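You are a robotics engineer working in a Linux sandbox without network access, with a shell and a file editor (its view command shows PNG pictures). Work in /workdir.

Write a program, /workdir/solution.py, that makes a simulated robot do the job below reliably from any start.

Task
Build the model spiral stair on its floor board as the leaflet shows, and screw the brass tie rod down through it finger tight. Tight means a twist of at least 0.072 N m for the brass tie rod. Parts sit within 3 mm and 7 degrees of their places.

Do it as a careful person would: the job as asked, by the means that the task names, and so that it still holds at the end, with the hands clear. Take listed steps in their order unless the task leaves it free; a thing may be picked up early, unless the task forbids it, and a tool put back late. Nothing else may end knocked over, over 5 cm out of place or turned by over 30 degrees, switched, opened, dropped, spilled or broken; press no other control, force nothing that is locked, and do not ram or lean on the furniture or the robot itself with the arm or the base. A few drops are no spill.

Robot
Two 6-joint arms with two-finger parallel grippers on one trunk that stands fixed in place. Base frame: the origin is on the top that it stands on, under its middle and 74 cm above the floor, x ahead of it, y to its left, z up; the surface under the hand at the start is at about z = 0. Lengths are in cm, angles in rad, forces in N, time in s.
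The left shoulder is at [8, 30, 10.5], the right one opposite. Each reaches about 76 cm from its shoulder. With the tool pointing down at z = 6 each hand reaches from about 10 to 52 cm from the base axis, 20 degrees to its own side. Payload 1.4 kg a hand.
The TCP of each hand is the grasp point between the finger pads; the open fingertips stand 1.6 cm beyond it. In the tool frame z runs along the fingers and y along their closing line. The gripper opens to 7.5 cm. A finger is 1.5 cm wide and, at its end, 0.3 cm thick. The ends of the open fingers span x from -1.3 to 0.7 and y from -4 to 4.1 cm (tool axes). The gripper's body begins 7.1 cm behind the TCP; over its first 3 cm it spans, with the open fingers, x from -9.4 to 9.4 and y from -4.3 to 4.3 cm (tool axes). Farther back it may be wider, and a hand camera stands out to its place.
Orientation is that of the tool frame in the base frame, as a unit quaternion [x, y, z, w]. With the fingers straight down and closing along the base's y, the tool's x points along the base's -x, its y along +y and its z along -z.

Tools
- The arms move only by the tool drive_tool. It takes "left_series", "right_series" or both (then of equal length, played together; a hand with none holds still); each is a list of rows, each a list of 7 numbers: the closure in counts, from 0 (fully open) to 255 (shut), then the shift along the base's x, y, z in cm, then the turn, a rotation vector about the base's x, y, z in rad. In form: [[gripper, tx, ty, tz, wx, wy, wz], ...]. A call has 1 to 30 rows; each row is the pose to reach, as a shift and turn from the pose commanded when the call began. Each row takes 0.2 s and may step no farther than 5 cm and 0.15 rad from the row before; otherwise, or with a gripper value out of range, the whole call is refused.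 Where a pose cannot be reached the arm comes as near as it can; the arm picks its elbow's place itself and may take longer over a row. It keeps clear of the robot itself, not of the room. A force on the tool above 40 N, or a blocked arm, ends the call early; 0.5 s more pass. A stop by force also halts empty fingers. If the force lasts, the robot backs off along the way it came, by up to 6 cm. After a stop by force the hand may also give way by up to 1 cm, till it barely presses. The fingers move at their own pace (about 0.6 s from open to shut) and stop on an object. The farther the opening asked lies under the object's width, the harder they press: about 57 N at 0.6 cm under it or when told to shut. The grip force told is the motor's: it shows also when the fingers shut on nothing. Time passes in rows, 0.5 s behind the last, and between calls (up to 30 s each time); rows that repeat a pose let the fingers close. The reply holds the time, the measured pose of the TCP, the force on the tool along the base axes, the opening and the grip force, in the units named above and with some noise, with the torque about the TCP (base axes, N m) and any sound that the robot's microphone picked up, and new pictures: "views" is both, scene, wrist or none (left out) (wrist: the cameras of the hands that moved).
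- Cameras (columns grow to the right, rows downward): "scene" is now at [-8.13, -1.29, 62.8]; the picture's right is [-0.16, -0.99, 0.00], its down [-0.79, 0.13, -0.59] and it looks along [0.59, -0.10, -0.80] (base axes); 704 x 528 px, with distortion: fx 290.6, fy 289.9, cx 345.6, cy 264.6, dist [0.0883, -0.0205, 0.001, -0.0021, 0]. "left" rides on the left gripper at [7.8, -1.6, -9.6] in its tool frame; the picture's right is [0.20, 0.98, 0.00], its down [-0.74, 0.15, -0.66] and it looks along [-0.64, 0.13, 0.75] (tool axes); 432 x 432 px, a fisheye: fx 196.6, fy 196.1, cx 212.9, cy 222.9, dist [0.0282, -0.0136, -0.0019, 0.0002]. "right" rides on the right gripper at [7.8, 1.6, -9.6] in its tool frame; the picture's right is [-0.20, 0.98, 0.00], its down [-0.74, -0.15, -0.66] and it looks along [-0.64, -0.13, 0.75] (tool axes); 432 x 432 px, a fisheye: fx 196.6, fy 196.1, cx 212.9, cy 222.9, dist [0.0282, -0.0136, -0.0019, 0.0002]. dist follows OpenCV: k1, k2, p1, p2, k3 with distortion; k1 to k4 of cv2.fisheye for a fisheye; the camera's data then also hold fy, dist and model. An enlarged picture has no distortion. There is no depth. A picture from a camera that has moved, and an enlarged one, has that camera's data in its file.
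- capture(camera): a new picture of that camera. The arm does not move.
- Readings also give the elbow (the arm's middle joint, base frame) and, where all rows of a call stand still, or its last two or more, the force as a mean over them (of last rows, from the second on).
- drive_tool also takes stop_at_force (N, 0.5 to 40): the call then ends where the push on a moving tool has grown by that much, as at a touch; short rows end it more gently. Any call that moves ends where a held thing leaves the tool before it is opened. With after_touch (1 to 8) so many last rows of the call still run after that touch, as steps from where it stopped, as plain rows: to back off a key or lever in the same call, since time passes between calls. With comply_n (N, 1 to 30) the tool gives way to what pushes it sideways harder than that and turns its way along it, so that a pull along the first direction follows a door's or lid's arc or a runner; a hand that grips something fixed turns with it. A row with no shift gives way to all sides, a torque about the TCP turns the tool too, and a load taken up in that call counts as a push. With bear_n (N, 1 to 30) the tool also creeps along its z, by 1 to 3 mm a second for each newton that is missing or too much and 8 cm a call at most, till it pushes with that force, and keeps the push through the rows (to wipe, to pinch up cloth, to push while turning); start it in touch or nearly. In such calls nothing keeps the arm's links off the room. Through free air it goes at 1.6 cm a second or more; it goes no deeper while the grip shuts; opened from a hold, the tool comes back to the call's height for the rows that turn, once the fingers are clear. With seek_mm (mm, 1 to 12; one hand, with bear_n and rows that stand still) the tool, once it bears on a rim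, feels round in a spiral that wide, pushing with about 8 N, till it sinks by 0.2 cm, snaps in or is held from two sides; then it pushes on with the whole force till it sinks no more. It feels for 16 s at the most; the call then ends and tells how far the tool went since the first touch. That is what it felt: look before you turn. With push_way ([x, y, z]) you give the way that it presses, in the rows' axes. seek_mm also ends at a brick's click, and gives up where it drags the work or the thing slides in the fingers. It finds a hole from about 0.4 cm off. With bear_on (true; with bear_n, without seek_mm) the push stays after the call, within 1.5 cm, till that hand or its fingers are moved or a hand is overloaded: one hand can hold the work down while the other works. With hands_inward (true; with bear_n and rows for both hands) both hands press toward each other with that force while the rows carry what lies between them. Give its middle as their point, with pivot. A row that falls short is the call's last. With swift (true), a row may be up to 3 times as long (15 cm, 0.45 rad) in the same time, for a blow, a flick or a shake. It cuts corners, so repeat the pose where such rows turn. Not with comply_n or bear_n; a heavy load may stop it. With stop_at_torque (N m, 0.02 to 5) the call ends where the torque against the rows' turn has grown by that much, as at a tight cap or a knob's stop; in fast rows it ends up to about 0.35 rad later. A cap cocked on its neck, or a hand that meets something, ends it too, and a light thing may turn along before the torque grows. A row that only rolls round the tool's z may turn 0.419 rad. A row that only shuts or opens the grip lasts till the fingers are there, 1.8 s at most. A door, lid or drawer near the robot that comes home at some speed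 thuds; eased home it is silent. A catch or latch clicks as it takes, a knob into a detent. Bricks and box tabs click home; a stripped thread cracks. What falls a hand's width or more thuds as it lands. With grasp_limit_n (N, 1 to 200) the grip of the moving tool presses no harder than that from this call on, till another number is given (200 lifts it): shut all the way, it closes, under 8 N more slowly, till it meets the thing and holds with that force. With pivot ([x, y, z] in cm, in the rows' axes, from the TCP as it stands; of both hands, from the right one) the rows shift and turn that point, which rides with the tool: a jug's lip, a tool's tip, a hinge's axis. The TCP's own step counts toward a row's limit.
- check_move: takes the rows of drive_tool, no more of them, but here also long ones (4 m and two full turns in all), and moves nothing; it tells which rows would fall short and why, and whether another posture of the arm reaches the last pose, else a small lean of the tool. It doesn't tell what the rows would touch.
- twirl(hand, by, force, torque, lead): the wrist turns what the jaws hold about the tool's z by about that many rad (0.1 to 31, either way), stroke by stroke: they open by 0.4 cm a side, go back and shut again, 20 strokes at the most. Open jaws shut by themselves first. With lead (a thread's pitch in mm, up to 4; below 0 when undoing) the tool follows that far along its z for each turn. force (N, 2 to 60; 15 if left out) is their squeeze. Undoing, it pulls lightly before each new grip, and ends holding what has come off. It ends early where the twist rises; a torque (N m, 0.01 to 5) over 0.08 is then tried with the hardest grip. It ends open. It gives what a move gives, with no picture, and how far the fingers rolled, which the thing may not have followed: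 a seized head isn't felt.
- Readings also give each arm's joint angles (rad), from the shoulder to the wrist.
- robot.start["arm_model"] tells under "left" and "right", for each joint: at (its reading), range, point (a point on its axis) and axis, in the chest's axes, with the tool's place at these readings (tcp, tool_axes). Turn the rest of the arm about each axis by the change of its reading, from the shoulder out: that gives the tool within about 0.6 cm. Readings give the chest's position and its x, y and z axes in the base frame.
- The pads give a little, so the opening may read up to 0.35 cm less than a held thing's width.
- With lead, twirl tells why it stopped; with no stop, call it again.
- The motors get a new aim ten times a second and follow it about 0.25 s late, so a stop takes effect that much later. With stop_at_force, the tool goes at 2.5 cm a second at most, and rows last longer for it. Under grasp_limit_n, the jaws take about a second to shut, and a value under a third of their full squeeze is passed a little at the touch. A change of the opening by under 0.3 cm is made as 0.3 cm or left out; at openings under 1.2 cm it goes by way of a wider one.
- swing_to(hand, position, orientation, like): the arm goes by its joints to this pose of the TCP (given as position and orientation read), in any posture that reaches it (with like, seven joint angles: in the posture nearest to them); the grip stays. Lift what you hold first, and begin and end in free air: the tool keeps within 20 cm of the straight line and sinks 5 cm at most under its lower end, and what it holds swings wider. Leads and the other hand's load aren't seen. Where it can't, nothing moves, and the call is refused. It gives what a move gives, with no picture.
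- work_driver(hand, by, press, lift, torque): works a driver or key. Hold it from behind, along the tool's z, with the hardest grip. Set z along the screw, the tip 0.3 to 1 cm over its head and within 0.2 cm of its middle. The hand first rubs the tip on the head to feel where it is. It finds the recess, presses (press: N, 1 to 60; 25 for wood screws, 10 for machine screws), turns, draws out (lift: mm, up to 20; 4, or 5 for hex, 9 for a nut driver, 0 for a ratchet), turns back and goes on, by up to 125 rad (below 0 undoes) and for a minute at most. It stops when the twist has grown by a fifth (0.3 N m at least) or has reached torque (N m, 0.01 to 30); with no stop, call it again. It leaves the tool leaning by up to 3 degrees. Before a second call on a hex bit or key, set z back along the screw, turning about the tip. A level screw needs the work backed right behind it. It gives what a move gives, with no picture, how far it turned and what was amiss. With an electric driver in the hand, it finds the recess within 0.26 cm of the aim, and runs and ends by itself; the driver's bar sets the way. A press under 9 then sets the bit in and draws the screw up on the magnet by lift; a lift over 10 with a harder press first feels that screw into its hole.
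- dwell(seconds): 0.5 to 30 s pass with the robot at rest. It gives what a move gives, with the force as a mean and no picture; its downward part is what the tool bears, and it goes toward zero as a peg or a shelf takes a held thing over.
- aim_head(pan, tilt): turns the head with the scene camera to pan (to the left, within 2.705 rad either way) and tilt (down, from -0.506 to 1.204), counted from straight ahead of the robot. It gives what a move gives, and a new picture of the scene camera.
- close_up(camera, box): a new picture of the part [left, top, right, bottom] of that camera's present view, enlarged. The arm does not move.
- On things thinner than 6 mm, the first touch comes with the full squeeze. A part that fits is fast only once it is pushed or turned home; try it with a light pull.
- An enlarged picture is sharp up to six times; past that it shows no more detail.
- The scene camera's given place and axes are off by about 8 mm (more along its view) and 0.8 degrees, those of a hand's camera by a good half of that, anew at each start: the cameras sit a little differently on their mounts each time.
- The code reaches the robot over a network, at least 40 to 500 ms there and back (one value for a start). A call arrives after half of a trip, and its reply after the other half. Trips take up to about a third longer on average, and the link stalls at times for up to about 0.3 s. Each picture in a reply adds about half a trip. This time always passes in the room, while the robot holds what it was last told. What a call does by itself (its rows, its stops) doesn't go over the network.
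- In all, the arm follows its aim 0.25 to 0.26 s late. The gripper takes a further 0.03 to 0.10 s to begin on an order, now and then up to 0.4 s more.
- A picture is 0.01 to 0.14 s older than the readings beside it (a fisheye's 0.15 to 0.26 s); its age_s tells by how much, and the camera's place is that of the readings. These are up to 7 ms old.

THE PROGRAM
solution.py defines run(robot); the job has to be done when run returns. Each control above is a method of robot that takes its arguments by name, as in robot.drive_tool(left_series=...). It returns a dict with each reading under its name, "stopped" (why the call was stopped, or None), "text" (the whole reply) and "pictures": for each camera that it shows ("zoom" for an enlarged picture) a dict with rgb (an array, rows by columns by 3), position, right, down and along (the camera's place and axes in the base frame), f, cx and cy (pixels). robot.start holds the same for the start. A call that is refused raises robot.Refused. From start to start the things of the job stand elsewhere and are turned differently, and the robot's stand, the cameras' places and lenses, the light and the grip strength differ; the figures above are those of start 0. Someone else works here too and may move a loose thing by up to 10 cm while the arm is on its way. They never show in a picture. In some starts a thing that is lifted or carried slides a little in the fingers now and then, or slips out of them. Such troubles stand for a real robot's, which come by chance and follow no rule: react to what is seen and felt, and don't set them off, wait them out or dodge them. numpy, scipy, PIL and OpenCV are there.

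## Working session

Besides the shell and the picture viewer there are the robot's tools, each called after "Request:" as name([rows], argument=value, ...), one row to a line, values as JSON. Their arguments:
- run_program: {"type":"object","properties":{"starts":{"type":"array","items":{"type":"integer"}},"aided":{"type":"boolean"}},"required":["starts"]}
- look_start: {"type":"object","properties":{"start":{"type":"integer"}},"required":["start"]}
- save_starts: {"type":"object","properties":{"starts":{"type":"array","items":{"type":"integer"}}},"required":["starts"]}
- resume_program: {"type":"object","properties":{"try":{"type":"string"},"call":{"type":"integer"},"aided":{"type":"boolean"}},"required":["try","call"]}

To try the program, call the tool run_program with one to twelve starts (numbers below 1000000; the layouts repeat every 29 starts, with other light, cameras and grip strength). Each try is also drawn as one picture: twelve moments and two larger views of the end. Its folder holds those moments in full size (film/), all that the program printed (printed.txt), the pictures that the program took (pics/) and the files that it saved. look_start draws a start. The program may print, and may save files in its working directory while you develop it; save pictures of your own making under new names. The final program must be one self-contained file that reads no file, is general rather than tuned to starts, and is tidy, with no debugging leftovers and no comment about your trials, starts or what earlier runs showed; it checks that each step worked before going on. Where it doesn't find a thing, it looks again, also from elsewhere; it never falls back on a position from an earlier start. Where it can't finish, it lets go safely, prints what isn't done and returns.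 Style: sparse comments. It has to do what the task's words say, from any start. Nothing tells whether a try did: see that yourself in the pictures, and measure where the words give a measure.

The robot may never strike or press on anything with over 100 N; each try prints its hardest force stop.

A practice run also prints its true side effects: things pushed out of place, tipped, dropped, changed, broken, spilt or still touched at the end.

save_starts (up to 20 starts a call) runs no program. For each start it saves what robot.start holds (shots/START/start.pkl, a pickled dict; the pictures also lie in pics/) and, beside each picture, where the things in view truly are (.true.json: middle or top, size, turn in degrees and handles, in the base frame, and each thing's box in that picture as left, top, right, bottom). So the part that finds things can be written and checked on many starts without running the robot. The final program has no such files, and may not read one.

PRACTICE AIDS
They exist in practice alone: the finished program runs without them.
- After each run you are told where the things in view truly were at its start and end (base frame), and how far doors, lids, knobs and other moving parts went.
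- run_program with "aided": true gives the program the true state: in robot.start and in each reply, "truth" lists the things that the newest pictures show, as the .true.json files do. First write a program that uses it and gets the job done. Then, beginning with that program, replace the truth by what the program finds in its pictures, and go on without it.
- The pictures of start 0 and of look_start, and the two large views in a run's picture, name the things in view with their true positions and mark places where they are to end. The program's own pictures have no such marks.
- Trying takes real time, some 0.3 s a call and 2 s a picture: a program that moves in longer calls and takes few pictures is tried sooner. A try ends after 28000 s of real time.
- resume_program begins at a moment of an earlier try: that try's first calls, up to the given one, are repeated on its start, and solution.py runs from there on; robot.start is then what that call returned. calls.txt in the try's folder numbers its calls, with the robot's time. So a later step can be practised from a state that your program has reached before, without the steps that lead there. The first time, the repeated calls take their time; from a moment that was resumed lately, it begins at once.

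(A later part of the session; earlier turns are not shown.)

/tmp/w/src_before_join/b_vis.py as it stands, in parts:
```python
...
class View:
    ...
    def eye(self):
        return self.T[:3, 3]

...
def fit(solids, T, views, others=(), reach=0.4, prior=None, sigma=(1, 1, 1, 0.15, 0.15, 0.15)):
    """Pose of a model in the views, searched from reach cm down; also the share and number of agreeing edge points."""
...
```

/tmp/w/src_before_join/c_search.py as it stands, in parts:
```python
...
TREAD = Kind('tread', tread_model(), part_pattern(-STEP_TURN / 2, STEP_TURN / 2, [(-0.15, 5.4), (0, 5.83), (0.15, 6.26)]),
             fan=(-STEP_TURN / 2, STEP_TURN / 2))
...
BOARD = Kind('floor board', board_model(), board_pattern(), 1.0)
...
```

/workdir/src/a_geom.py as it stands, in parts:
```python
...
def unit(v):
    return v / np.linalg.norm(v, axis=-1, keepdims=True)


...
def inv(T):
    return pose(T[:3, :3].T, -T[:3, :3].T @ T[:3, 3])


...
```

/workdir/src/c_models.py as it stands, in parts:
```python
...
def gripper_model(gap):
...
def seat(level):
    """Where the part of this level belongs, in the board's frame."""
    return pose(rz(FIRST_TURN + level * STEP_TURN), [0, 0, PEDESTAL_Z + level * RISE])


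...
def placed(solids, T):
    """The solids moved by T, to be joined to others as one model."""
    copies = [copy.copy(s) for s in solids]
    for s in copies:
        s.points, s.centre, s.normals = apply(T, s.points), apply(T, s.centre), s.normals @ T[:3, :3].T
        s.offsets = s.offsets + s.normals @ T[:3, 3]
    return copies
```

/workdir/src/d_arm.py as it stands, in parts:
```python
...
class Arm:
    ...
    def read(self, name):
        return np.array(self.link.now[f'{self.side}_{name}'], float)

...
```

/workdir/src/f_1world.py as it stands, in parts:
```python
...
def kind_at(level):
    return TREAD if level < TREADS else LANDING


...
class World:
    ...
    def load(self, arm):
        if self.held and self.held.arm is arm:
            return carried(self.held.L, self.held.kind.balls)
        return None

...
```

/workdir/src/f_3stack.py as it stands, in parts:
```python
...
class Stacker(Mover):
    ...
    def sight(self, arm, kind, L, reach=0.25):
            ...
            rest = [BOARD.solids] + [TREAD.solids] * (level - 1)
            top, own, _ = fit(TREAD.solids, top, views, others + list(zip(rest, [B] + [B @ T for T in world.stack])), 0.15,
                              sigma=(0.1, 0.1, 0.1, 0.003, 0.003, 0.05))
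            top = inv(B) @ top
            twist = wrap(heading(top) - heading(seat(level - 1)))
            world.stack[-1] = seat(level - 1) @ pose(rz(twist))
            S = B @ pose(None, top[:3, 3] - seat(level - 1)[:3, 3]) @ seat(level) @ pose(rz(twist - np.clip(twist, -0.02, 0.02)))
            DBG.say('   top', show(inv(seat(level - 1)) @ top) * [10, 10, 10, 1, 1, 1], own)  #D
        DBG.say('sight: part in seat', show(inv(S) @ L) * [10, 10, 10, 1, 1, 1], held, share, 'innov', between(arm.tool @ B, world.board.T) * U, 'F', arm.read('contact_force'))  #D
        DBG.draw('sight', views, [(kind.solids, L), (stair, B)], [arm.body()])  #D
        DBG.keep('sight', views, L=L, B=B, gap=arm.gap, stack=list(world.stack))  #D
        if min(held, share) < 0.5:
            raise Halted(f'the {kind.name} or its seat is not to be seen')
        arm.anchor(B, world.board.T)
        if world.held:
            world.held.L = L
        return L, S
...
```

```bash
cd /workdir; grep -v -E "settle|pulse|detect|STATE|lower |route|   top |innovation|near |in hand|gripped|plan \[" runs/019_start3/log.txt | cut -c1-150 | sed 's/innov.*F/F/; s/sight: part in seat/S/' | head -n 200
```

```text
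[1 0s] mount left [ 0.13 -0.26 -0.59  0.1   0.12 -0.02] 0.925
[4 4s] mount left [-0.01  0.08 -0.01  0.13  0.2   0.04] 0.747
[6 9s] mount right [ 0.18  0.2  -0.31 -0.21  0.13  0.13] 0.923
[10 12s] mount right [-0.02  0.04  0.07 -0.12  0.19  0.04] 0.776
[14 19s] floor board [34.98 -9.83  0.14  0.5  -0.12  0.16] 1.982
[15 19s] stack level 0 [ 1.6  -1.08  0.    0.   -0.    2.35] 0.105 24
[15 19s] leaflet 0.957 [53.48 -7.    0.   -2.    0.    0.  ]
[16 19s] rod in its stand [25.75 17.81 -0.07 -0.63 -1.1   0.82] 1.627
[22 19s] parts [('l', 49.0, -26.0, -117.0), ('t', 36.0, -37.0, -97.0), ('t', 36.0, -24.0, 14.0), ('t', 49.0, 2.0, 106.0), ('t', 19.0, 2.0, -121.0), ('
[22 19s] CHOSE right tread [ 48.9    1.79   0.   105.55   0.     0.  ] grasp yaw -72.0 tilt 0.42 False
[24 31s] seek stair [ -8.19 -23.23  -4.2   -2.6    2.43   2.27] 0.965
[26 35s] CHOSE right tread [ 13.25 -17.46   0.   160.95   0.     0.  ] grasp yaw -156.0 tilt 0.42 False
[28 43s] part moved [ 31.14 -26.36   0.   -91.32   0.     0.  ] [ 29.26 -25.62   0.   -86.62   0.     0.  ]
[39 56s] S [-0.59 17.55 57.52 -0.29 -0.62 -0.93] 0.938 0.899 F [-0.6 -0.3 -0.5]
[48 68s] S [ 0.08 -0.96  9.42  0.32  0.37  1.08] 0.924 0.915 F [ 0.1 -0.2 -0.1]
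[52 73s] S [ 0.43  0.22  0.6   0.39 -0.02 -0.26] 0.915 0.91 F [2.  1.2 0.4]
[55 75s] S [ 0.06  0.03  0.25  0.26 -0.01  0.12] 0.923 0.906 F [-0.3 -0.3 -0.3]
[55 75s] SEATED 0 0.264
[56 78s] CHOSE right tread [ 48.9    1.79   0.   105.55   0.     0.  ] grasp yaw -84.0 tilt 0.56 False
[72 104s] S [-0.05 16.74 45.45  0.67 -5.82 -1.29] 0.939 0.937 F [ 1.9  0.7 -0.2]
[79 114s] S [-1.09  1.45  7.04  0.18  0.51  0.31] 0.908 0.901 F [1.  0.6 1.1]
[83 118s] S [-0.22  0.05  7.48  0.3   0.25  0.72] 0.898 0.894 F [-0.4 -1.3 -0.9]
[88 124s] S [-0.22  0.02  6.87  0.23  0.19  0.39] 0.885 0.885 F [-3.  -1.5  1. ]
[91 126s] S [-0.36 -0.03  7.85  0.06  0.37  0.42] 0.907 0.892 F [ 0.5  0.1 -0.6]
[96 132s] S [-0.22 -0.24  6.8   0.31  0.17  0.05] 0.905 0.878 F [-2.4 -1.6  0.9]
[99 135s] S [-0.39 -0.18  7.95 -0.04  0.42  0.14] 0.93 0.891 F [ 0.5  0.1 -0.3]
[104 141s] S [-0.26 -0.16  6.86  0.06  0.24 -0.32] 0.927 0.882 F [-1.9 -0.9  1.8]
[107 144s] S [-0.58 -0.3   9.41 -0.17  0.75 -0.11] 0.897 0.9 F [ 1.  -0.5  0.5]
[112 150s] S [-0.19 -0.39  6.75  0.2   0.26 -0.88] 0.915 0.899 F [-3.  -1.3  0.6]
[118 157s] S [ 0.23 -1.38  8.76 -0.28  0.21 -0.23] 0.889 0.889 F [ 0.2 -0.3 -1.2]
[125 165s] S [-1.44  1.04  7.94 -0.29  0.73 -1.07] 0.91 0.891 F [-0.3  0.6  0. ]
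[132 174s] S [-0.57 -0.03  8.19 -0.19  0.55 -0.65] 0.923 0.889 F [0.7 0.5 0.1]
[137 180s] S [-0.33 -0.25  6.67  0.26  0.22 -1.19] 0.912 0.896 F [-2.4 -1.7  1.4]
[138 182s] SETBACK the tread will not go onto its seat place:1623 < advance:2083 < work:2107
[145 197s] floor board [34.96 -9.83  0.02  0.41 -0.08  0.3 ] 1.895
[146 197s] stack level 1 [-4.1   1.32 -0.   -0.    0.   -3.47] 0.239 50
[147 197s] stack level 0 [-0.36  0.16 -0.   -0.13  0.   -0.01] 0.934 213
[148 197s] rod in its stand [25.75 17.81 -0.09 -0.63 -1.1   0.82] 1.625
[154 197s] parts [('l', 49.0, -26.0, -117.0), ('t', 39.0, 11.0, -65.0), ('t', 36.0, -37.0, -97.0), ('t', 36.0, -24.0, 14.0), ('t', 19.0, 2.0, -121.0),
[160 211s] S [ 0.21 14.17 47.05 -0.22 -0.    0.21] 0.887 0.932 F [-1.5 -0.7 -1. ]
[169 223s] S [-0.82  1.08  8.43  0.17  0.42 -0.14] 0.919 0.909 F [-0.4  0.1 -0.3]
[172 226s] S [-0.48 -0.12  8.91  0.38  0.55  0.26] 0.901 0.906 F [ 0.8  0.2 -0.2]
[177 232s] S [-0.19 -0.16  6.76  0.63  0.23 -0.12] 0.895 0.899 F [-2.4 -1.4  1.6]
[180 234s] S [-0.42 -0.16  8.39  0.54  0.46  0.  ] 0.915 0.906 F [0.7 0.  0.2]
[185 240s] S [-0.2  -0.3   6.68  0.9   0.17 -0.45] 0.891 0.903 F [-1.6 -1.1  2. ]
[193 251s] S [-0.51  0.47  8.03  0.37  0.25 -0.7 ] 0.915 0.895 F [0.5 0.9 0.1]
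[198 257s] S [-0.08  0.73  0.75  0.86 -0.57 -2.11] 0.883 0.825 F [ 0.3 -0.7  0.8]
[201 259s] S [-0.12  0.33  0.5   0.54  0.23 -1.12] 0.895 0.893 F [ 0.3 -0.2 -1. ]
[201 259s] SEATED 1 0.538
[202 262s] CHOSE right tread [  18.17   14.75    0.   -158.33    0.      0.  ] grasp yaw -168.0 tilt 0.42 False
[218 290s] S [ 4.78 16.4  30.88  0.56 -1.21 -2.51] 0.951 0.857 F [-0.6 -0.9 -1.3]
[223 296s] S [-0.12  1.2   8.15  0.06  0.7   0.11] 0.926 0.844 F [-0.6  0.   1.1]
[228 301s] S [ 0.14  0.42  8.15 -0.17  0.66  0.38] 0.925 0.854 F [-0.3  0.9  0.4]
[232 306s] S [ 0.22  0.3   1.46  0.25 -0.79  0.38] 0.959 0.882 F [0.3 0.5 0.5]
[235 308s] S [ 1.11  0.28  1.    0.14 -0.46  0.36] 0.812 0.899 F [ 0.8 -1.   1.3]
[235 308s] SEATED 2 0.145
[236 311s] CHOSE right tread [  18.72    2.6     0.   -122.93    0.      0.  ] grasp yaw 180.0 tilt 0.28 False
[250 333s] S [ 1.13 15.35 31.15 -0.19  2.58  1.31] 0.892 0.876 F [-1.9 -1.4 -0.6]
[257 342s] S [ 0.64  0.74  8.9   0.16  0.16 -0.71] 0.955 0.863 F [-0.1 -0.1 -0.4]
[260 345s] S [ 0.44 -0.48  9.09  0.05  0.3  -0.46] 0.955 0.835 F [ 0.8 -0.1  1.1]
[264 349s] S [ 1.03 -0.05  1.12  0.01 -0.39  0.2 ] 0.941 0.776 F [1.3 0.5 1.5]
[267 352s] S [ 0.63 -0.03  1.48  0.28  0.32  0.4 ] 0.952 0.755 F [-0.6 -1.1 -0.3]
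[267 352s] SEATED 3 0.276
[268 355s] CHOSE right tread [ 31.14 -26.35   0.   -91.32   0.     0.  ] grasp yaw 168.0 tilt 0.42 False
[283 378s] S [-1.19 12.94 26.38  0.54  0.46  1.16] 0.931 0.87 F [-1.4 -0.7 -2.2]
[290 387s] S [ 0.28  0.25  8.99 -0.29  0.17 -0.62] 0.913 0.888 F [-0.6 -1.1  0. ]
[294 392s] S [ 0.2  -0.06  1.9  -0.2  -0.7   0.55] 0.927 0.807 F [0.6 0.4 0.8]
[297 394s] S [ 0.12 -0.2   0.7  -0.    0.43 -0.03] 0.906 0.886 F [ 0.  -0.5 -0.4]
[297 394s] SEATED 4 -0.004
[298 397s] CHOSE left tread [ 38.71  11.12   0.   -65.35   0.     0.  ] grasp yaw -0.0 tilt 0.42 False
[303 414s] seek stair [ -2.96 -18.93   1.44  -0.21  -0.44  -0.96] 0.803
[318 435s] S [-0.66 13.16 30.93 -0.23  1.42 -0.44] 0.85 0.842 F [ 0.2  0.4 -0.4]
[326 445s] S [-1.4   1.38  8.73 -0.13 -0.83  0.01] 0.8 0.748 F [ 2.8 -3.   1.6]
[333 454s] S [ 0.41 -0.33  7.99  0.11  0.6   0.39] 0.793 0.753 F [ 0.2 -0.1 -1.6]
[338 460s] S [1.06 0.12 1.67 0.6  1.8  0.56] 0.863 0.755 F [-0.4  0.1 -0.4]
[341 462s] S [ 1.68  0.47 -0.76  0.16  0.31 -0.08] 0.92 0.751 F [-0.3  0.8  0. ]
[341 462s] SEATED 5 0.162
[342 465s] CHOSE right tread [ 36.18 -24.47   0.    13.64   0.     0.  ] grasp yaw 72.0 tilt 0.42 False
[358 497s] S [-2.71 13.56 23.53  0.64 -1.55  1.51] 0.857 0.876 F [-0.6 -0.7 -2.3]
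[366 508s] S [ 0.59 -0.67  8.   -0.85 -0.7  -0.95] 0.831 0.855 F [ 0.1 -0.1 -0.2]
[371 514s] S [ 0.07 -0.12  2.11 -0.67 -0.15  0.11] 0.842 0.816 F [0.3 0.5 0.6]
[374 516s] S [ 0.19  0.55 -0.04 -0.8   0.31  0.57] 0.822 0.801 F [ 0.  -0.1  0.5]
[374 516s] SEATED 6 -0.797
[375 519s] CHOSE right tread [ 7.49 -7.92  0.   90.52  0.    0.  ] grasp yaw 36.0 tilt 0.42 False
[391 545s] S [-3.05 13.3  27.85 -1.82 -0.23  1.19] 0.791 0.834 F [-1.  -1.4 -2.5]
[400 558s] S [-0.08 -0.01  8.27  2.25  0.52 -0.36] 0.862 0.822 F [-0.8 -1.2 -0.5]
[406 565s] S [-0.74  0.18  8.71  0.31  0.08  0.18] 0.889 0.828 F [ 0.2 -0.1  0. ]
[411 571s] S [0.81 0.59 1.79 0.03 1.13 0.81] 0.884 0.8 F [-0.9  0.3 -0.1]
[414 573s] S [ 1.08  0.01 -0.53  0.16  0.32 -0.24] 0.887 0.809 F [0.7 0.1 1.2]
[414 573s] SEATED 7 0.165
[415 576s] CHOSE right tread [ 36.22 -36.62   0.   -40.85   0.     0.  ] grasp yaw 24.0 tilt 0.42 False
[417 581s] CHOSE right tread [ 36.43 -36.78   0.   -97.56   0.     0.  ] grasp yaw 24.0 tilt 0.42 False
[434 611s] S [-2.07 14.59 29.08 -0.25  0.14 -0.04] 0.91 0.868 F [0.1 1.2 0.2]
[442 622s] S [-0.52 -0.57  7.74 -0.24 -0.98 -0.12] 0.891 0.805 F [-0.8 -0.5 -0.9]
[445 625s] S [ 0.03 -0.44  1.69 -0.2   0.39 -0.05] 0.878 0.789 F [-1.3 -0.6 -0.6]
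[448 627s] S [-0.11 -0.18  0.32 -0.22  0.16 -0.4 ] 0.946 0.784 F [ 0.  -0.7  0.9]
[448 627s] SEATED 8 -0.22
[451 636s] restage landing [  49.38  -25.8     0.   -116.75    0.      0.  ] 7.682 [ 28.96 -29.74   0.   -17.66   0.     0.  ] 151
[451 636s] CHOSE right landing [  49.38  -25.8     0.   -116.75    0.      0.  ] grasp yaw 108.0 tilt 0.42 [ 28.96 -29.74   0.   -17.66   0.     0.  ]
[472 678s] CHOSE right landing [ 28.96 -29.74   0.   -17.66   0.     0.  ] grasp yaw -36.0 tilt 0.42 False
[484 700s] STOPPED stopped in row 9 (right hand): the held thing left the tool; the commanded pose is now the measured one
[485 701s] SETBACK stopped in row 9 (right hand): the held thing left the tool; the commanded pose is now the measured one send:748 < follow:767 < lin
[489 706s] floor board [35.   -9.84 -0.04  0.38 -0.21  0.56] 1.643
[490 706s] stack level 9 [ 0.14 -0.78 -0.   -0.   -0.   -0.33] 0.084 44
[491 706s] stack level 8 [ 0.15  1.03 -0.   -0.19  0.03  0.03] 0.868 283
[492 706s] rod in its stand [25.76 17.82 -0.09 -0.7  -1.03  0.83] 1.628
[498 706s] parts [('l', 28.0, -27.0, 96.0)]
[498 706s] CHOSE right landing [ 28.33 -26.71   0.    96.49   0.     0.  ] grasp yaw -36.0 tilt 0.42 False
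[511 732s] S [-2.09 16.   30.07  0.63  0.15  1.93] 0.92 0.745 F [-1.2 -0.1 -0.6]
[518 741s] S [-1.28  0.37 10.42 -0.01 -1.17  0.58] 0.911 0.75 F [-1.  -1.5 -2.1]
[522 746s] S [ 1.15 -1.25  1.96 -0.29  1.67 -0.92] 0.849 0.788 F [0.3 0.5 0. ]
[525 748s] S [ 0.25 -0.44  0.24  0.16 -0.14  0.18] 0.889 0.771 F [-0.8 -0.8 -0.6]
[525 748s] SEATED 9 0.16
[526 751s] rod plan 17.587 right tilt 0.9 yaw 40.0
[528 756s] rack [ 7.77 -8.62 -2.12 -2.67  1.93  0.  ] 1.623
[530 756s] rod [-3.47 -2.78 -9.02 -0.78  1.32 -3.89] 0.883
[539 769s] rod held [ 3.95  1.52 -8.26 -1.77  3.26 -0.73] 0.929 1.5
[539 769s] threading 3.35 [70. 70.]
[540 769s]    watch [35.   -9.84 16.6  60.54  0.    0.  ] 0.0 0
[540 769s] SETBACK the column is not where it was insert_rod:1906 < advance:2080 < work:2107
[544 780s] floor board [35.   -9.83 -0.02  0.39 -0.12  0.47] 1.608
[545 780s] stack level 9 [ 0.53  1.25 -0.   -0.35 -0.09 -0.41] 0.93 479
[545 780s] parts []
[548 780s] rod held [ 0.21  0.92 -1.43  2.89  1.4   2.09] 0.935 1.5
[548 780s] threading 3.209 [70. 70.]
[549 780s]    watch [35.05 -9.7  16.59 60.11  0.46  0.32] 0.864 791
[554 792s] rod held [-0.67 -1.31  0.59  5.58  0.07  3.68] 0.917 1.5
[557 792s] sight rod [-0.39  0.23  1.68 65.14  3.    1.05] mouth [ 0.    0.   18.08] knob [-0.52 -0.05  1.24] 0.93 0.952 innov [-6.2   6.01 -5.24  0.8
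[558 792s]    watch [35.05 -9.71 16.59 60.07  0.45  0.35] 0.854 774
[561 792s] sight rod [-0.22  0.64  1.64 63.39  2.41 -0.9 ] mouth [ 0.    0.   18.08] knob [-0.44 -0.08  1.16] 0.924 0.956 innov [ 0.21 -0.39 -0.    0.
[562 792s]    watch [35.06 -9.71 16.58 60.04  0.43  0.35] 0.856 778
[562 792s]    second sight [-0.57  0.66  2.  ] 1.0 False 1
[562 792s]    tip [-0.24  0.59  1.68] miss 0.815
[569 804s] sight rod [-0.31 -0.15  1.09 65.73  0.99  0.86] mouth [ 0.01  0.01 18.08] knob [-0.44 -0.06  1.19] 0.866 0.946 innov [-0.96 -0.06  1.34  0.
[570 804s]    watch [35.06 -9.71 16.58 60.02  0.42  0.35] 0.872 789
[570 804s]    second sight [-0.73 -0.03  1.43] 0.993 False 1
[570 804s]    tip [-0.31 -0.13  1.03] miss 0.04
[577 813s] sight rod [-0.07 -0.12  0.59 69.32 -0.59  1.42] mouth [ 0.01  0.01 18.09] knob [-0.47 -0.06  1.21] 0.868 0.928 innov [ 0.18  0.07  0.03 -0.
[578 813s]    watch [35.06 -9.71 16.58 60.02  0.43  0.35] 0.869 786
[578 813s]    second sight [-0.62  0.    1.07] 1.0 False 1
[578 813s]    tip [-0.08 -0.12  0.54] miss 0.09
[583 818s] sight rod [-0.19 -0.64 -0.58 68.61  2.08  4.33] mouth [ 0.02  0.03 18.13] knob [-0.53 -0.05  1.25] 0.895 0.873 innov [-1.15 -2.01  1.1  -0.
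[587 822s]    watch [35.03 -9.75 16.58 59.85  0.18  0.38] 0.731 656
[587 822s] thread 17.293 17.109 lean [-0.3  -0.4  -0.   -0.04 -0.27 -0.  ] steer [0. 0. 0. 0. 0. 0.] slip [-0.   -0.01  0.04] 0.927 F [ 1.1 -0.2  0.3]
[591 826s]    watch [35.01 -9.72 16.57 59.48  0.01  2.6 ] 0.716 644
[591 826s] thread 15.609 15.419 lean [-0.52  0.46 -0.   -2.26 -0.45 -0.  ] steer [0.21 0.28 0.   0.   0.   0.  ] slip [-0.22 -0.01 -0.02] 0.872 F [-0.
[595 830s]    watch [35.03 -9.72 16.56 59.94  0.19  0.34] 0.815 738
[595 830s] thread 12.919 12.796 lean [-0.28 -0.09 -0.    0.01 -0.26 -0.  ] steer [ 0.57 -0.04  0.    0.    0.    0.  ] slip [-0.24 -0.03 -0.01] 0.855 
[599 834s]    watch [35.06 -9.72 16.54 60.16  0.28  0.44] 0.805 726
[599 834s] thread 10.296 10.189 lean [ 0.06 -0.11 -0.   -0.09 -0.17  0.  ] steer [ 0.76  0.02  0.   -0.01  0.13  0.  ] slip [-0.01 -0.03  0.03] 0.88 F
[603 838s]    watch [35.12 -9.71 16.54 60.24  0.79  0.62] 0.81 711
[603 838s] thread 7.689 7.522 lean [ 0.79  0.   -0.   -0.27  0.34  0.  ] steer [0.72 0.1  0.   0.04 0.22 0.  ] slip [-0.18 -0.03  0.05] 0.746 F [2.1 0
[609 845s]    watch [35.14 -9.73 16.53 60.25  0.74  0.32] 0.822 746
[609 845s] thread 5.022 4.883 lean [ 1.02 -0.27 -0.    0.03  0.29  0.  ] steer [0.17 0.09 0.   0.18 0.05 0.  ] slip [-0.24 -0.03 -0.  ] 0.833 F [-0.3 
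[616 854s]    watch [35.08 -9.76 16.52 60.84  0.19  0.27] 0.82 710
[616 854s] thread 2.95 2.872 lean [ 0.21 -0.58 -0.    0.08 -0.25  0.  ] steer [-0.55  0.28  0.    0.16 -0.1   0.  ] slip [-0.09 -0.02  0.01] 0.822 F [
[620 863s] turn plan -3.05 right 0.5 [90.  0.]
[642 905s] STROKE 90 gap 0.45 grip 1.47 16.3 stopped False M [-0.06 -0.01  0.04] [35.0, -8.5, 11.7, 23.0] [61.0] [35.0, -8.5, 3.2, -89.0]
[646 920s] STROKE 90 gap 0.433 grip 1.47 15.9 stopped False M [ 0.03  0.01 -0.01] [35.0, -8.5, 11.7, -69.0] [61.0] [35.0, -8.5, 3.2, -89.0]
[650 936s] STROKE 90 gap 0.415 grip 1.47 15.2 stopped False M [-0.03 -0.03  0.01] [35.0, -8.5, 11.7, -161.0] [61.0] [35.0, -8.5, 3.2, -89.0]
[656 952s] STROKE 90 gap 0.405 grip 1.47 15.5 stopped False M [-0.02 -0.01 -0.01] [35.0, -8.5, 11.7, 108.0] [61.0] [35.0, -8.5, 3.2, -89.0]
[663 970s] STROKE 90 gap 0.391 grip 1.47 15.8 stopped False M [-0.02  0.07  0.05] [35.0, -8.5, 11.7, 17.0] [61.0] [35.0, -8.5, 3.2, -89.0]
[667 986s] STROKE 90 gap 0.374 grip 1.47 16.3 stopped False M [-0.03  0.03 -0.02] [35.0, -8.5, 11.6, -73.0] [61.0] [35.0, -8.5, 3.2, -89.0]
[672 1002s] STROKE 90 gap 0.356 grip 1.47 15.7 stopped False M [-0.02  0.04  0.03] [35.0, -8.5, 11.6, -163.0] [61.0] [35.0, -8.5, 3.2, -89.0]
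[677 1018s] STROKE 90 gap 0.339 grip 1.47 16.1 stopped False M [-0.06 -0.01  0.01] [35.0, -8.5, 11.6, 106.0] [61.0] [35.0, -8.5, 3.2, -89.0]
[683 1036s] STROKE 90 gap 0.321 grip 1.47 15.9 stopped False M [-0.04  0.1   0.02] [35.0, -8.5, 11.6, 16.0] [61.0] [35.0, -8.5, 3.2, -89.0]
[690 1054s] STROKE 90 gap 0.305 grip 1.47 15.7 stopped False M [0.   0.04 0.04] [35.0, -8.5, 11.6, -74.0] [61.0] [35.0, -8.5, 3.2, -89.0]
[694 1068s] STROKE 89 gap 0.287 grip 1.47 16.1 stopped False M [-0.12  0.01  0.01] [35.0, -8.5, 11.6, -163.0] [61.0] [35.0, -8.5, 3.2, -89.0]
[698 1083s] STROKE 90 gap 0.27 grip 1.47 15.7 stopped False M [-0.02 -0.01  0.  ] [35.0, -8.5, 11.5, 107.0] [61.0] [35.0, -8.5, 3.2, -89.0]
[703 1100s] STROKE 90 gap 0.252 grip 1.47 16.3 stopped False M [-0.05  0.06  0.01] [35.0, -8.5, 11.5, 16.0] [61.0] [35.0, -8.5, 3.2, -89.0]
[709 1117s] STROKE 90 gap 0.2 grip 1.47 16.1 stopped False M [-0.05  0.06  0.04] [35.0, -8.5, 11.5, -74.0] [61.0] [35.0, -8.5, 3.2, -89.0]
[715 1133s] STROKE 90 gap 0.185 grip 1.44 40.2 stopped False M [ 0.01 -0.08  0.04] [35.0, -8.6, 11.5, -164.0] [61.0] [35.0, -8.6, 3.2, -89.0]
[721 1150s] STROKE 90 gap 0.152 grip 1.44 37.5 stopped False M [-0.02 -0.05  0.  ] [35.0, -8.6, 11.5, 106.0] [61.0] [35.0, -8.6, 3.2, -89.0]
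[727 1167s] STROKE 89 gap 0.119 grip 1.44 40.5 stopped False M [-0.05 -0.06 -0.01] [34.9, -8.6, 11.4, 16.0] [61.0] [34.9, -8.6, 3.2, -89.0]
[733 1183s] STROKE 90 gap 0.096 grip 1.44 37.1 stopped False M [-0.05  0.    0.05] [34.9, -8.6, 11.4, -74.0] [61.0] [34.9, -8.6, 3.2, -89.0]
[739 1199s] STROKE 90 gap 0.074 grip 1.44 36.8 stopped False M [-0.03 -0.01  0.02] [34.9, -8.6, 11.4, -164.0] [61.0] [34.9, -8.6, 3.2, -89.0]
[745 1216s] STROKE 90 gap 0.054 grip 1.44 37.0 stopped False M [-0.13 -0.05  0.02] [34.9, -8.6, 11.4, 106.0] [61.0] [34.9, -8.6, 3.2, -89.0]
[751 1232s] STROKE 90 gap 0.034 grip 1.44 37.0 stopped False M [-0.11  0.08  0.06] [34.9, -8.6, 11.4, 16.0] [61.0] [34.9, -8.6, 3.2, -88.0]
[757 1248s] STROKE 90 gap 0.011 grip 1.44 36.6 stopped False M [ 0.01 -0.05  0.03] [34.9, -8.6, 11.4, -74.0] [60.0] [34.9, -8.6, 3.2, -88.0]
[763 1266s] STROKE 90 gap -0.007 grip 1.44 36.8 stopped False M [-0.11  0.02  0.03] [34.9, -8.6, 11.3, -164.0] [60.0] [34.9, -8.6, 3.2, -88.0]
[769 1283s] STROKE 90 gap -0.043 grip 1.44 37.0 stopped False M [0.   0.01 0.01] [34.9, -8.7, 11.3, 106.0] [58.0] [34.9, -8.7, 3.2, -88.0]
[775 1295s] STOPPED stopped in row 9 (right hand): the torque grew by the amount asked; the commanded pose is now the measured one
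[776 1296s] STROKE 37 gap 0.015 grip 1.44 37.7 stopped True M [0.02 0.03 0.01] [34.9, -8.7, 11.3, 69.0] [58.0] [34.9, -8.7, 3.2, -88.0]
[782 1305s] STOPPED stopped in row 4 (right hand): the torque grew by the amount asked; the commanded pose is now the measured one
[783 1306s] STROKE 9 gap 0.055 grip 1.44 35.9 stopped True M [-0.03  0.14  0.11] [34.9, -8.7, 11.3, 65.0] [58.0] [34.9, -8.7, 3.2, -88.0]
```

```bash
cd /workdir; awk -F'[][ ]' '$2>=79 && $2<=100' runs/019_start3/log.txt | cut -c1-190 | grep -v top; awk -F'[][ ]' '$2>=472 && $2<=486' runs/019_start3/log.txt | cut -c1-220 | grep -v -E "detect|settle|pulse"; python3 - <<'EOF'
import pickle, numpy as np
np.set_printoptions(precision=3, suppress=True, linewidth=220)
log, data = pickle.load(open('runs/019_start1/data.pkl','rb'))
for i in (201,202,203,204):
    n,a,r = log[i]; print(n, r['t'], {k:(len(v) if isinstance(v,list) else v) for k,v in a.items()}, r.get('stopped'))
print(log[202][2]['text'][:900]); print(log[202][2].keys())
log, data = pickle.load(open('runs/019_start3/data.pkl','rb'))
for i in range(478,485):
    n,a,r = log[i]; print(i+1,n, r['t'], {k:(len(v) if isinstance(v,list) else v) for k,v in a.items()}, r.get('right_position'), r.get('right_finger_gap'), r.get('right_gripper_force'))
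print(log[483][2]['text'][:400])
EOF
```

```text
[79 114s] sight: part in seat [-1.09  1.45  7.04  0.18  0.51  0.31] 0.908 0.901 innov [ 0.6  -1.   -1.17 -0.18 -0.01  0.28] F [1.  0.6 1.1]
[79 114s]     settle [-0.67  1.67  1.96 -0.03 -0.02 -0.18]
[80 116s]       pulse [ 0.   -4.18  0.    0.   -9.31  0.  ] got [-0.41 -0.19  0.01 -0.06 -0.73  0.28] slack [ 0. 17.  0.  0. 11.  0.]
[80 116s]     settle [-0.7   1.66  1.85 -0.07 -0.03 -0.15]
[81 118s]       pulse [ 0.   -3.85  0.    0.   -9.33  0.  ] got [ 1.34 -0.62  0.1   0.55 -7.39 -0.09] slack [ 0.   20.99  0.    0.   16.15  0.  ]
[81 118s]     settle [ 0.45  0.21  1.24 -0.43 -0.22 -0.35]
[83 118s] sight: part in seat [-0.22  0.05  7.48  0.3   0.25  0.72] 0.898 0.894 innov [ 0.16 -0.43  0.08 -0.01  0.03 -0.08] F [-0.4 -1.3 -0.9]
[84 120s]       lower 0.6 [ 0.   17.73  0.    0.    0.    0.  ] got [-0.72  3.99  0.95 -0.72 -0.67 -0.26]
[85 122s]       lower 0.593 [ 0.   17.53  0.    0.    0.    0.  ] got [-0.72  0.23 -0.28 -0.1   0.26  0.3 ]
[86 124s]       lower 0.592 [ 0.  17.5  0.   0.   0.   0. ] got [ 0.06  0.2   0.16 -0.1  -0.63 -0.03]
[88 124s] sight: part in seat [-0.22  0.02  6.87  0.23  0.19  0.39] 0.885 0.885 innov [ 0.06  0.24  0.72  0.04 -0.06  0.05] F [-3.  -1.5  1. ]
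[89 126s]       lower -0.213 [-0.   -6.29 -0.   -0.   -0.   -0.  ] got [ 1.85 -4.23 -1.47  0.69  0.15 -0.19]
[89 126s]     settle [ 0.17 -0.49  0.31 -0.24 -0.07 -0.34]
[91 126s] sight: part in seat [-0.36 -0.03  7.85  0.06  0.37  0.42] 0.907 0.892 innov [-0.   -0.34 -0.79 -0.03  0.08 -0.07] F [ 0.5  0.1 -0.6]
[92 129s]       lower 0.6 [ 0.   17.72  0.    0.    0.    0.  ] got [ 0.29  3.75  0.19 -0.35 -0.63  0.66]
[93 131s]       lower 0.6 [ 0.   17.73  0.    0.    0.    0.  ] got [-0.46  0.53  0.1  -0.12 -0.49 -0.14]
[94 132s]       lower 0.6 [ 0.   17.73  0.    0.    0.    0.  ] got [-0.11  0.43 -0.37  0.01 -0.02 -0.04]
[96 132s] sight: part in seat [-0.22 -0.24  6.8   0.31  0.17  0.05] 0.905 0.878 innov [ 0.19  0.11  0.68  0.01 -0.09 -0.02] F [-2.4 -1.6  0.9]
[97 135s]       lower -0.22 [-0.   -6.51 -0.   -0.   -0.   -0.  ] got [-0.22 -4.09 -1.44  1.62  0.52 -0.85]
[97 135s]     settle [-0.13  0.01  0.5   0.15 -0.12 -0.32]
[99 135s] sight: part in seat [-0.39 -0.18  7.95 -0.04  0.42  0.14] 0.93 0.891 innov [-0.25  0.22 -0.64  0.01  0.06  0.03] F [ 0.5  0.1 -0.3]
[100 138s]       lower 0.6 [ 0.   17.72  0.    0.    0.    0.  ] got [ 0.85  4.73  0.18 -1.28 -0.4   0.64]
[472 678s] glance innovation [-4.85  1.03  3.76  2.11  3.35  0.77] 1 1
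[472 678s] STATE 0472
[472 678s] plan [(9, 0, 4.7)]
[472 678s] CHOSE right landing [ 28.96 -29.74   0.   -17.66   0.     0.  ] grasp yaw -36.0 tilt 0.42 False
[472 678s] route right 2 [[28.0, -32.0, 14.0], [29.0, -29.0, 10.0]]
[475 686s] glance innovation [-9.67 -4.52 -0.93 -2.21  3.22 -0.3 ] 1 1
[478 689s] near [-0.23  1.22 -1.45  0.23  0.5   0.07] 0.934
[483 698s] gripped 1.89 24.4 [-0.3   0.28  0.29 -0.19 -0.44  0.22]
[484 700s] STOPPED stopped in row 9 (right hand): the held thing left the tool; the commanded pose is now the measured one
[485 701s] SETBACK stopped in row 9 (right hand): the held thing left the tool; the commanded pose is now the measured one send:748 < follow:767 < line:789 < pick:1525 < step:1653 < advance:2073 < work:2107
[485 701s] STATE 0485
[486 702s] route right 1 [[23.0, -55.0, 25.0]]Traceback (most recent call last):
  File "<stdin>", line 5, in <module>
KeyError: 't'
```

```bash
cd /workdir; ls runs/019_start3 | grep -E "d00(7|8|9)|d04[78]"; cat dev/mont.py; python3 dev/mont.py /tmp/w/m.jpg 1 1300 runs/019_start3/d0088_sight.jpg runs/019_start3/d04[78]*held.jpg
```

```text
d0072_sight.jpg
d0079_sight.jpg
d0083_sight.jpg
d0088_sight.jpg
d0091_sight.jpg
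d0096_sight.jpg
d0099_sight.jpg
d0472_glance.jpg
d0475_glance.jpg
d0478_near.jpg
d0489_find.jpg
import sys, cv2, numpy as np
out, cols, size = sys.argv[1], int(sys.argv[2]), int(sys.argv[3])
ims=[]
for f in sys.argv[4:]:
    im=cv2.imread(f); s=size/max(im.shape[:2])
    im=cv2.resize(im,None,fx=s,fy=s,interpolation=cv2.INTER_AREA if s<1 else cv2.INTER_CUBIC)
    cv2.putText(im,f.split('/')[-1][:-4],(3,14),0,0.45,(0,255,255),1)
    ims.append(im)
H=max(i.shape[0] for i in ims); W=max(i.shape[1] for i in ims)
ims=[np.pad(i,((0,H-i.shape[0]),(0,W-i.shape[1]),(0,0))) for i in ims]
while len(ims)%cols: ims.append(np.zeros_like(ims[0]))
cv2.imwrite(out,np.vstack([np.hstack(ims[i:i+cols]) for i in range(0,len(ims),cols)]))[ WARN:0@0.015] global loadsave.cpp:275 findDecoder imread_('runs/019_start3/d04[78]*held.jpg'): can't open/read file: check file path/integrity
Traceback (most recent call last):
  File "/workdir/dev/mont.py", line 5, in <module>
    im=cv2.imread(f); s=size/max(im.shape[:2])
                                 ^^^^^^^^
AttributeError: 'NoneType' object has no attribute 'shape'
```

```bash
cd /workdir; python3 dev/mont.py /tmp/w/m.jpg 1 1300 runs/019_start3/d0088_sight.jpg runs/019_start3/d0478_near.jpg; python3 - <<'EOF'
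import pickle, numpy as np
np.set_printoptions(precision=3, suppress=True, linewidth=220)
log, data = pickle.load(open('runs/019_start1/data.pkl','rb'))
for i in (199,202,203,204):
    n,a,r = log[i]; print(n, r.get('t'), {k:(len(v) if isinstance(v,list) else v) for k,v in a.items()}, r.get('stopped'))
print(log[202][2]['text'][:500]); print(log[202][2].keys())
log, data = pickle.load(open('runs/019_start3/data.pkl','rb'))
for i in range(478,485):
    n,a,r = log[i]; print(i+1,n, r.get('t'), {k:(len(v) if isinstance(v,list) else v) for k,v in a.items()}, r.get('right_position'), r.get('right_finger_gap'), r.get('right_gripper_force'))
print(log[483][2]['text'][:400])
EOF
```

```text
drive_tool 249.3 {'left_series': 8} None
drive_tool 250.9 {'left_series': 6} None
drive_tool 252.3 {'left_series': 4} None
drive_tool 253.3 {'left_series': 2, 'grasp_limit_n': 30} None
t: 250.9
left_position: [13.1, 18.81, 1.95]
left_orientation: [-0.068, 0.98, 0.029, 0.187]
left_contact_force: [1.8, 0.1, 1.6]
left_wrist_torque: [0.06, 0.12, -0.06]
left_finger_gap: 3.3
left_gripper_force: 0.0
left_joint angles: [1.169, -0.548, 0.0, 2.627, 0.993, 1.946, 1.293]
left_elbow: [1.41, 40.8, 32.98]
left hand out of reach, approached as far as the arm can: row 3 (row 3: the arm would meet the robot's body; short by 0.5 cm and 0.0 rad)
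right_position: [22.76, -53.41, 25.34]
right_orient
dict_keys(['stopped', 'text', 't', 'left_position', 'left_orientation', 'left_contact_force', 'left_wrist_torque', 'left_finger_gap', 'left_gripper_force', 'left_joint angles', 'left_elbow', 'left hand out of reach, approached as far as the arm can', 'right_position', 'right_orientation', 'right_contact_force', 'right_wrist_torque', 'right_finger_gap', 'right_gripper_force', 'right_joint angles', 'right_elbow', "left joints allow a turn about the tool's z of", 'chest position', 'chest axes', 'head pan, tilt'])
479 drive_tool 691.9 {'right_series': 6} [28.39, -27.46, 2.41] 3.27 0.0
480 drive_tool 693.4 {'right_series': 4} [28.62, -27.48, 2.72] 3.27 0.1
481 drive_tool 694.9 {'right_series': 4} [28.53, -27.46, 2.4] 3.27 0.0
482 drive_tool 696.5 {'right_series': 4} [28.55, -27.46, 2.53] 3.27 0.1
483 drive_tool 697.6 {'right_series': 2, 'grasp_limit_n': 30} [28.54, -27.45, 2.53] 1.89 24.4
484 drive_tool 700.3 {'right_series': 10} [28.31, -27.53, 10.43] 0.03 0.1
485 swing_to 701.2 {'hand': 'right', 'position': 3, 'like': 7, 'orientation': 4} [28.31, -27.54, 10.43] 0.03 0.1
t: 700.3
left_position: [22.91, 53.6, 24.92]
left_orientation: [-0.446, 0.866, 0.104, 0.2]
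left_contact_force: [0.5, 0.0, -0.5]
left_wrist_torque: [-0.02, -0.03, 0.01]
left_finger_gap: 3.3
left_gripper_force: 0.1
left_joint angles: [-0.948, -0.075, 0.0, 1.407, 1.354, 1.574, 0.003]
left_elbow: [5.99, 30.0, 36.81]
right_position: [28.31, -27.53, 10.43]
right_orientation: [0.46, 0.86, -0.078, 0.21]
r
```

View /tmp/w/m.jpg

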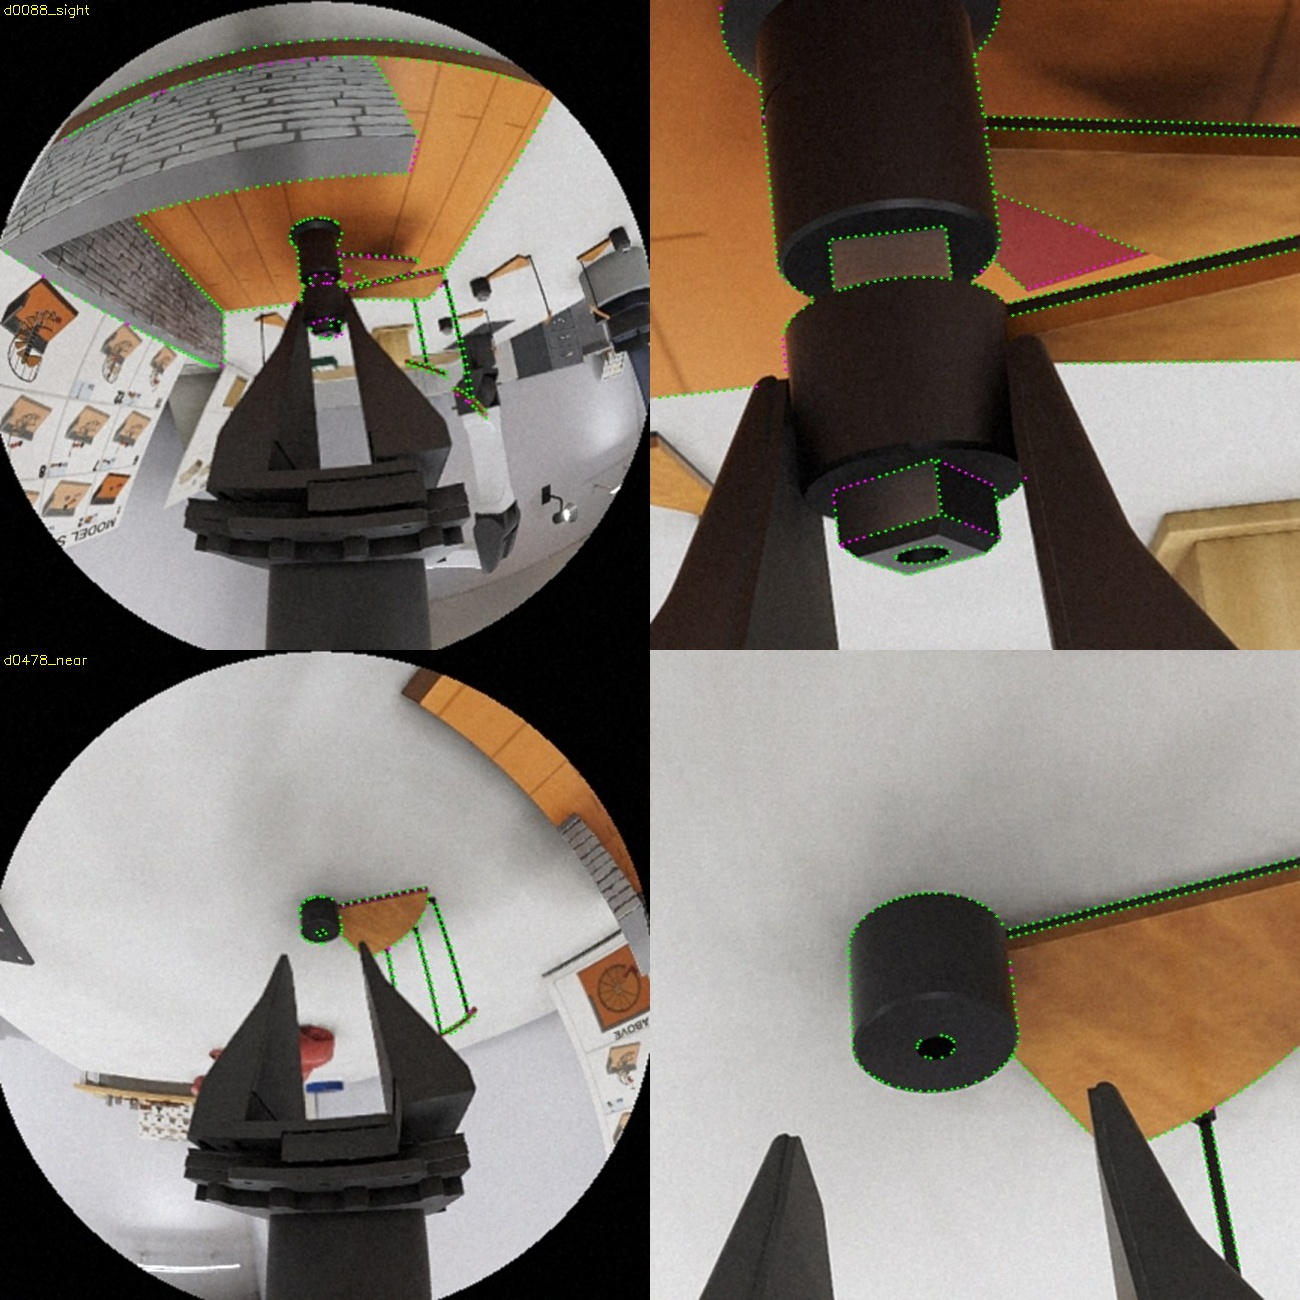

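```bash
cd /workdir; cat > /tmp/w/t3.py <<'EOF'
exec(open('/workdir/dev/lib.py').read())
for run in ('019_start1','019_start3'):
    log,data=load(run)
    for tag,n,views,i in data:
        if tag!='sight' or i['gap']<3: continue
        L,B,stack=i['L'],i['B'],i['stack']; lv=len(stack); kind=kind_at(lv)
        grip=(gripper_model(round(i['gap'],1)),np.eye(4))
        stair=BOARD.solids+[s for k,T in enumerate(stack) for s in placed(TREAD.solids,T)]
        S=B@seat(lv); ray=inv(S)[:3,:3]@unit(L[:3,3]+L[:3,2]*0.8-views[0].eye)
        out=[]
        def rel(T): 
            p=(inv(S)@T)[:3,3]*10; return p
        oth=[grip,(stair,B)]
        nh=3 if kind is TREAD else 2
        Lh,sh,ag=fit(kind.solids[:nh],L,views[1:],oth+[(kind.solids[nh:],L)],0.1,sigma=[1]*3+[1e-4]*3)
        Lz,sz,az=fit(kind.solids,L,views[1:],oth,0.1,sigma=[1]*3+[1e-4]*3)
        Lf,sf,af=fit(kind.solids,L,views[:1],oth,0.1,sigma=[1]*3+[1]*3)
        print(run[-1],n,lv,'ray',ray,'all',rel(L),'hub',rel(Lh),round(sh,2),'zoom',rel(Lz),'wide',rel(Lf))
EOF
python3 /tmp/w/t3.py
```

```text
1 84 0 ray [-0.76 -0.41 -0.51] all [-0.42 -0.09 -0.07] hub [-0.41 -0.09 -0.06] 1.0 zoom [-0.39 -0.07 -0.05] wide [ 0.01  0.48 -0.39]
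1 118 1 ray [-0.86  0.09 -0.49] all [-0.   -0.08  0.27] hub [-1.24  0.04 -0.27] 0.92 zoom [-0.01 -0.08  0.27] wide [0.6  0.52 0.16]
1 151 2 ray [-0.86 -0.1  -0.51] all [-0.25 -0.46  0.49] hub [-2.08 -0.74 -0.37] 0.93 zoom [-0.46 -0.51  0.4 ] wide [-0.09  0.03  0.18]
1 185 3 ray [-0.82  0.21 -0.54] all [ 1.02 -0.28  1.38] hub [-2.78  0.56 -0.64] 0.86 zoom [ 1.01 -0.28  1.38] wide [ 0.39 -0.06  0.33]
1 234 4 ray [ 0.64  0.6  -0.48] all [0.58 1.02 0.11] hub [0.72 1.15 0.04] 0.8 zoom [0.55 1.   0.13] wide [ 2.8   2.32 -1.27]
1 295 5 ray [ 0.86 -0.29 -0.41] all [ 2.17 -0.21 -0.14] hub [1.6  0.01 0.66] 0.78 zoom [ 1.92 -0.12  0.02] wide [ 3.17 -0.84 -0.9 ]
1 333 6 ray [ 0.65  0.6  -0.47] all [0.72 1.2  0.4 ] hub [0.94 1.41 0.29] 0.95 zoom [0.7  1.17 0.43] wide [ 3.14  3.02 -1.43]
3 55 0 ray [-0.83 -0.25 -0.5 ] all [0.06 0.03 0.25] hub [-0.19 -0.04  0.15] 1.0 zoom [0.34 0.1  0.39] wide [ 0.31  0.68 -0.39]
3 201 1 ray [ 0.02 -0.94 -0.35] all [-0.08 -0.12  0.24] hub [-0.05 -0.48  0.2 ] 1.0 zoom [-0.08 -0.01  0.29] wide [-0.2  -0.27 -0.48]
3 235 2 ray [-0.86 -0.07 -0.51] all [0.75 0.24 0.54] hub [-0.8   0.16 -0.19] 0.94 zoom [0.64 0.22 0.49] wide [ 0.57  0.58 -0.16]
3 267 3 ray [-0.75  0.09 -0.65] all [ 0.38 -0.46  1.24] hub [-1.31 -0.25  0.05] 1.0 zoom [ 0.3  -0.44  1.18] wide [ 0.24 -0.06  0.21]
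3 297 4 ray [-0.81  0.28 -0.51] all [ 0.29 -0.22  0.69] hub [-0.61  0.13  0.27] 1.0 zoom [ 0.18 -0.18  0.64] wide [ 0.16  0.1  -0.13]
3 341 5 ray [ 0.87  0.12 -0.49] all [ 2.19  0.61 -0.97] hub [ 2.52  0.67 -1.11] 0.97 zoom [ 1.65  0.58 -0.73] wide [ 1.32 -0.01 -0.93]
3 374 6 ray [ 0.38  0.75 -0.54] all [ 0.95  1.2  -0.22] hub [ 1.38  2.1  -0.72] 0.98 zoom [ 0.99  1.28 -0.27] wide [ 1.63  1.7  -1.45]
3 414 7 ray [ 0.76  0.4  -0.52] all [ 1.24  0.16 -0.66] hub [ 1.21  0.16 -0.64] 0.92 zoom [ 1.2   0.15 -0.63] wide [ 3.    0.64 -2.19]
3 448 8 ray [ 0.83  0.26 -0.49] all [0.98 0.02 0.93] hub [0.94 0.01 0.95] 1.0 zoom [0.92 0.01 0.96] wide [ 1.69 -0.14 -0.08]
3 525 9 ray [ 0.62 -0.58 -0.53] all [ 0.95 -0.95  0.61] hub [ 1.19 -1.15  0.47] 0.99 zoom [ 0.86 -0.84  0.7 ] wide [ 0.33 -0.49  0.36]
```

```bash
cd /workdir; python3 dev/mont.py /tmp/w/m.jpg 1 1400 runs/019_start1/d0185_sight.jpg runs/019_start3/d0267_sight.jpg; python3 - <<'EOF'
import cv2
im=cv2.imread('/workdir/runs/019_start1/d0185_sight.jpg'); print(im.shape)
a=cv2.imread('/workdir/runs/019_start1/d0185_sight.jpg'); b=cv2.imread('/workdir/runs/019_start3/d0267_sight.jpg')
import numpy as np
w=a.shape[1]//2
o=np.hstack([a[:,w:],b[:,w:]]); o=(255*(o/255.)**0.6).astype('uint8')
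cv2.imwrite('/tmp/w/m.jpg',cv2.resize(o,None,fx=1.2,fy=1.2,interpolation=cv2.INTER_CUBIC))
EOF
```

```text
(648, 1296, 3)
```

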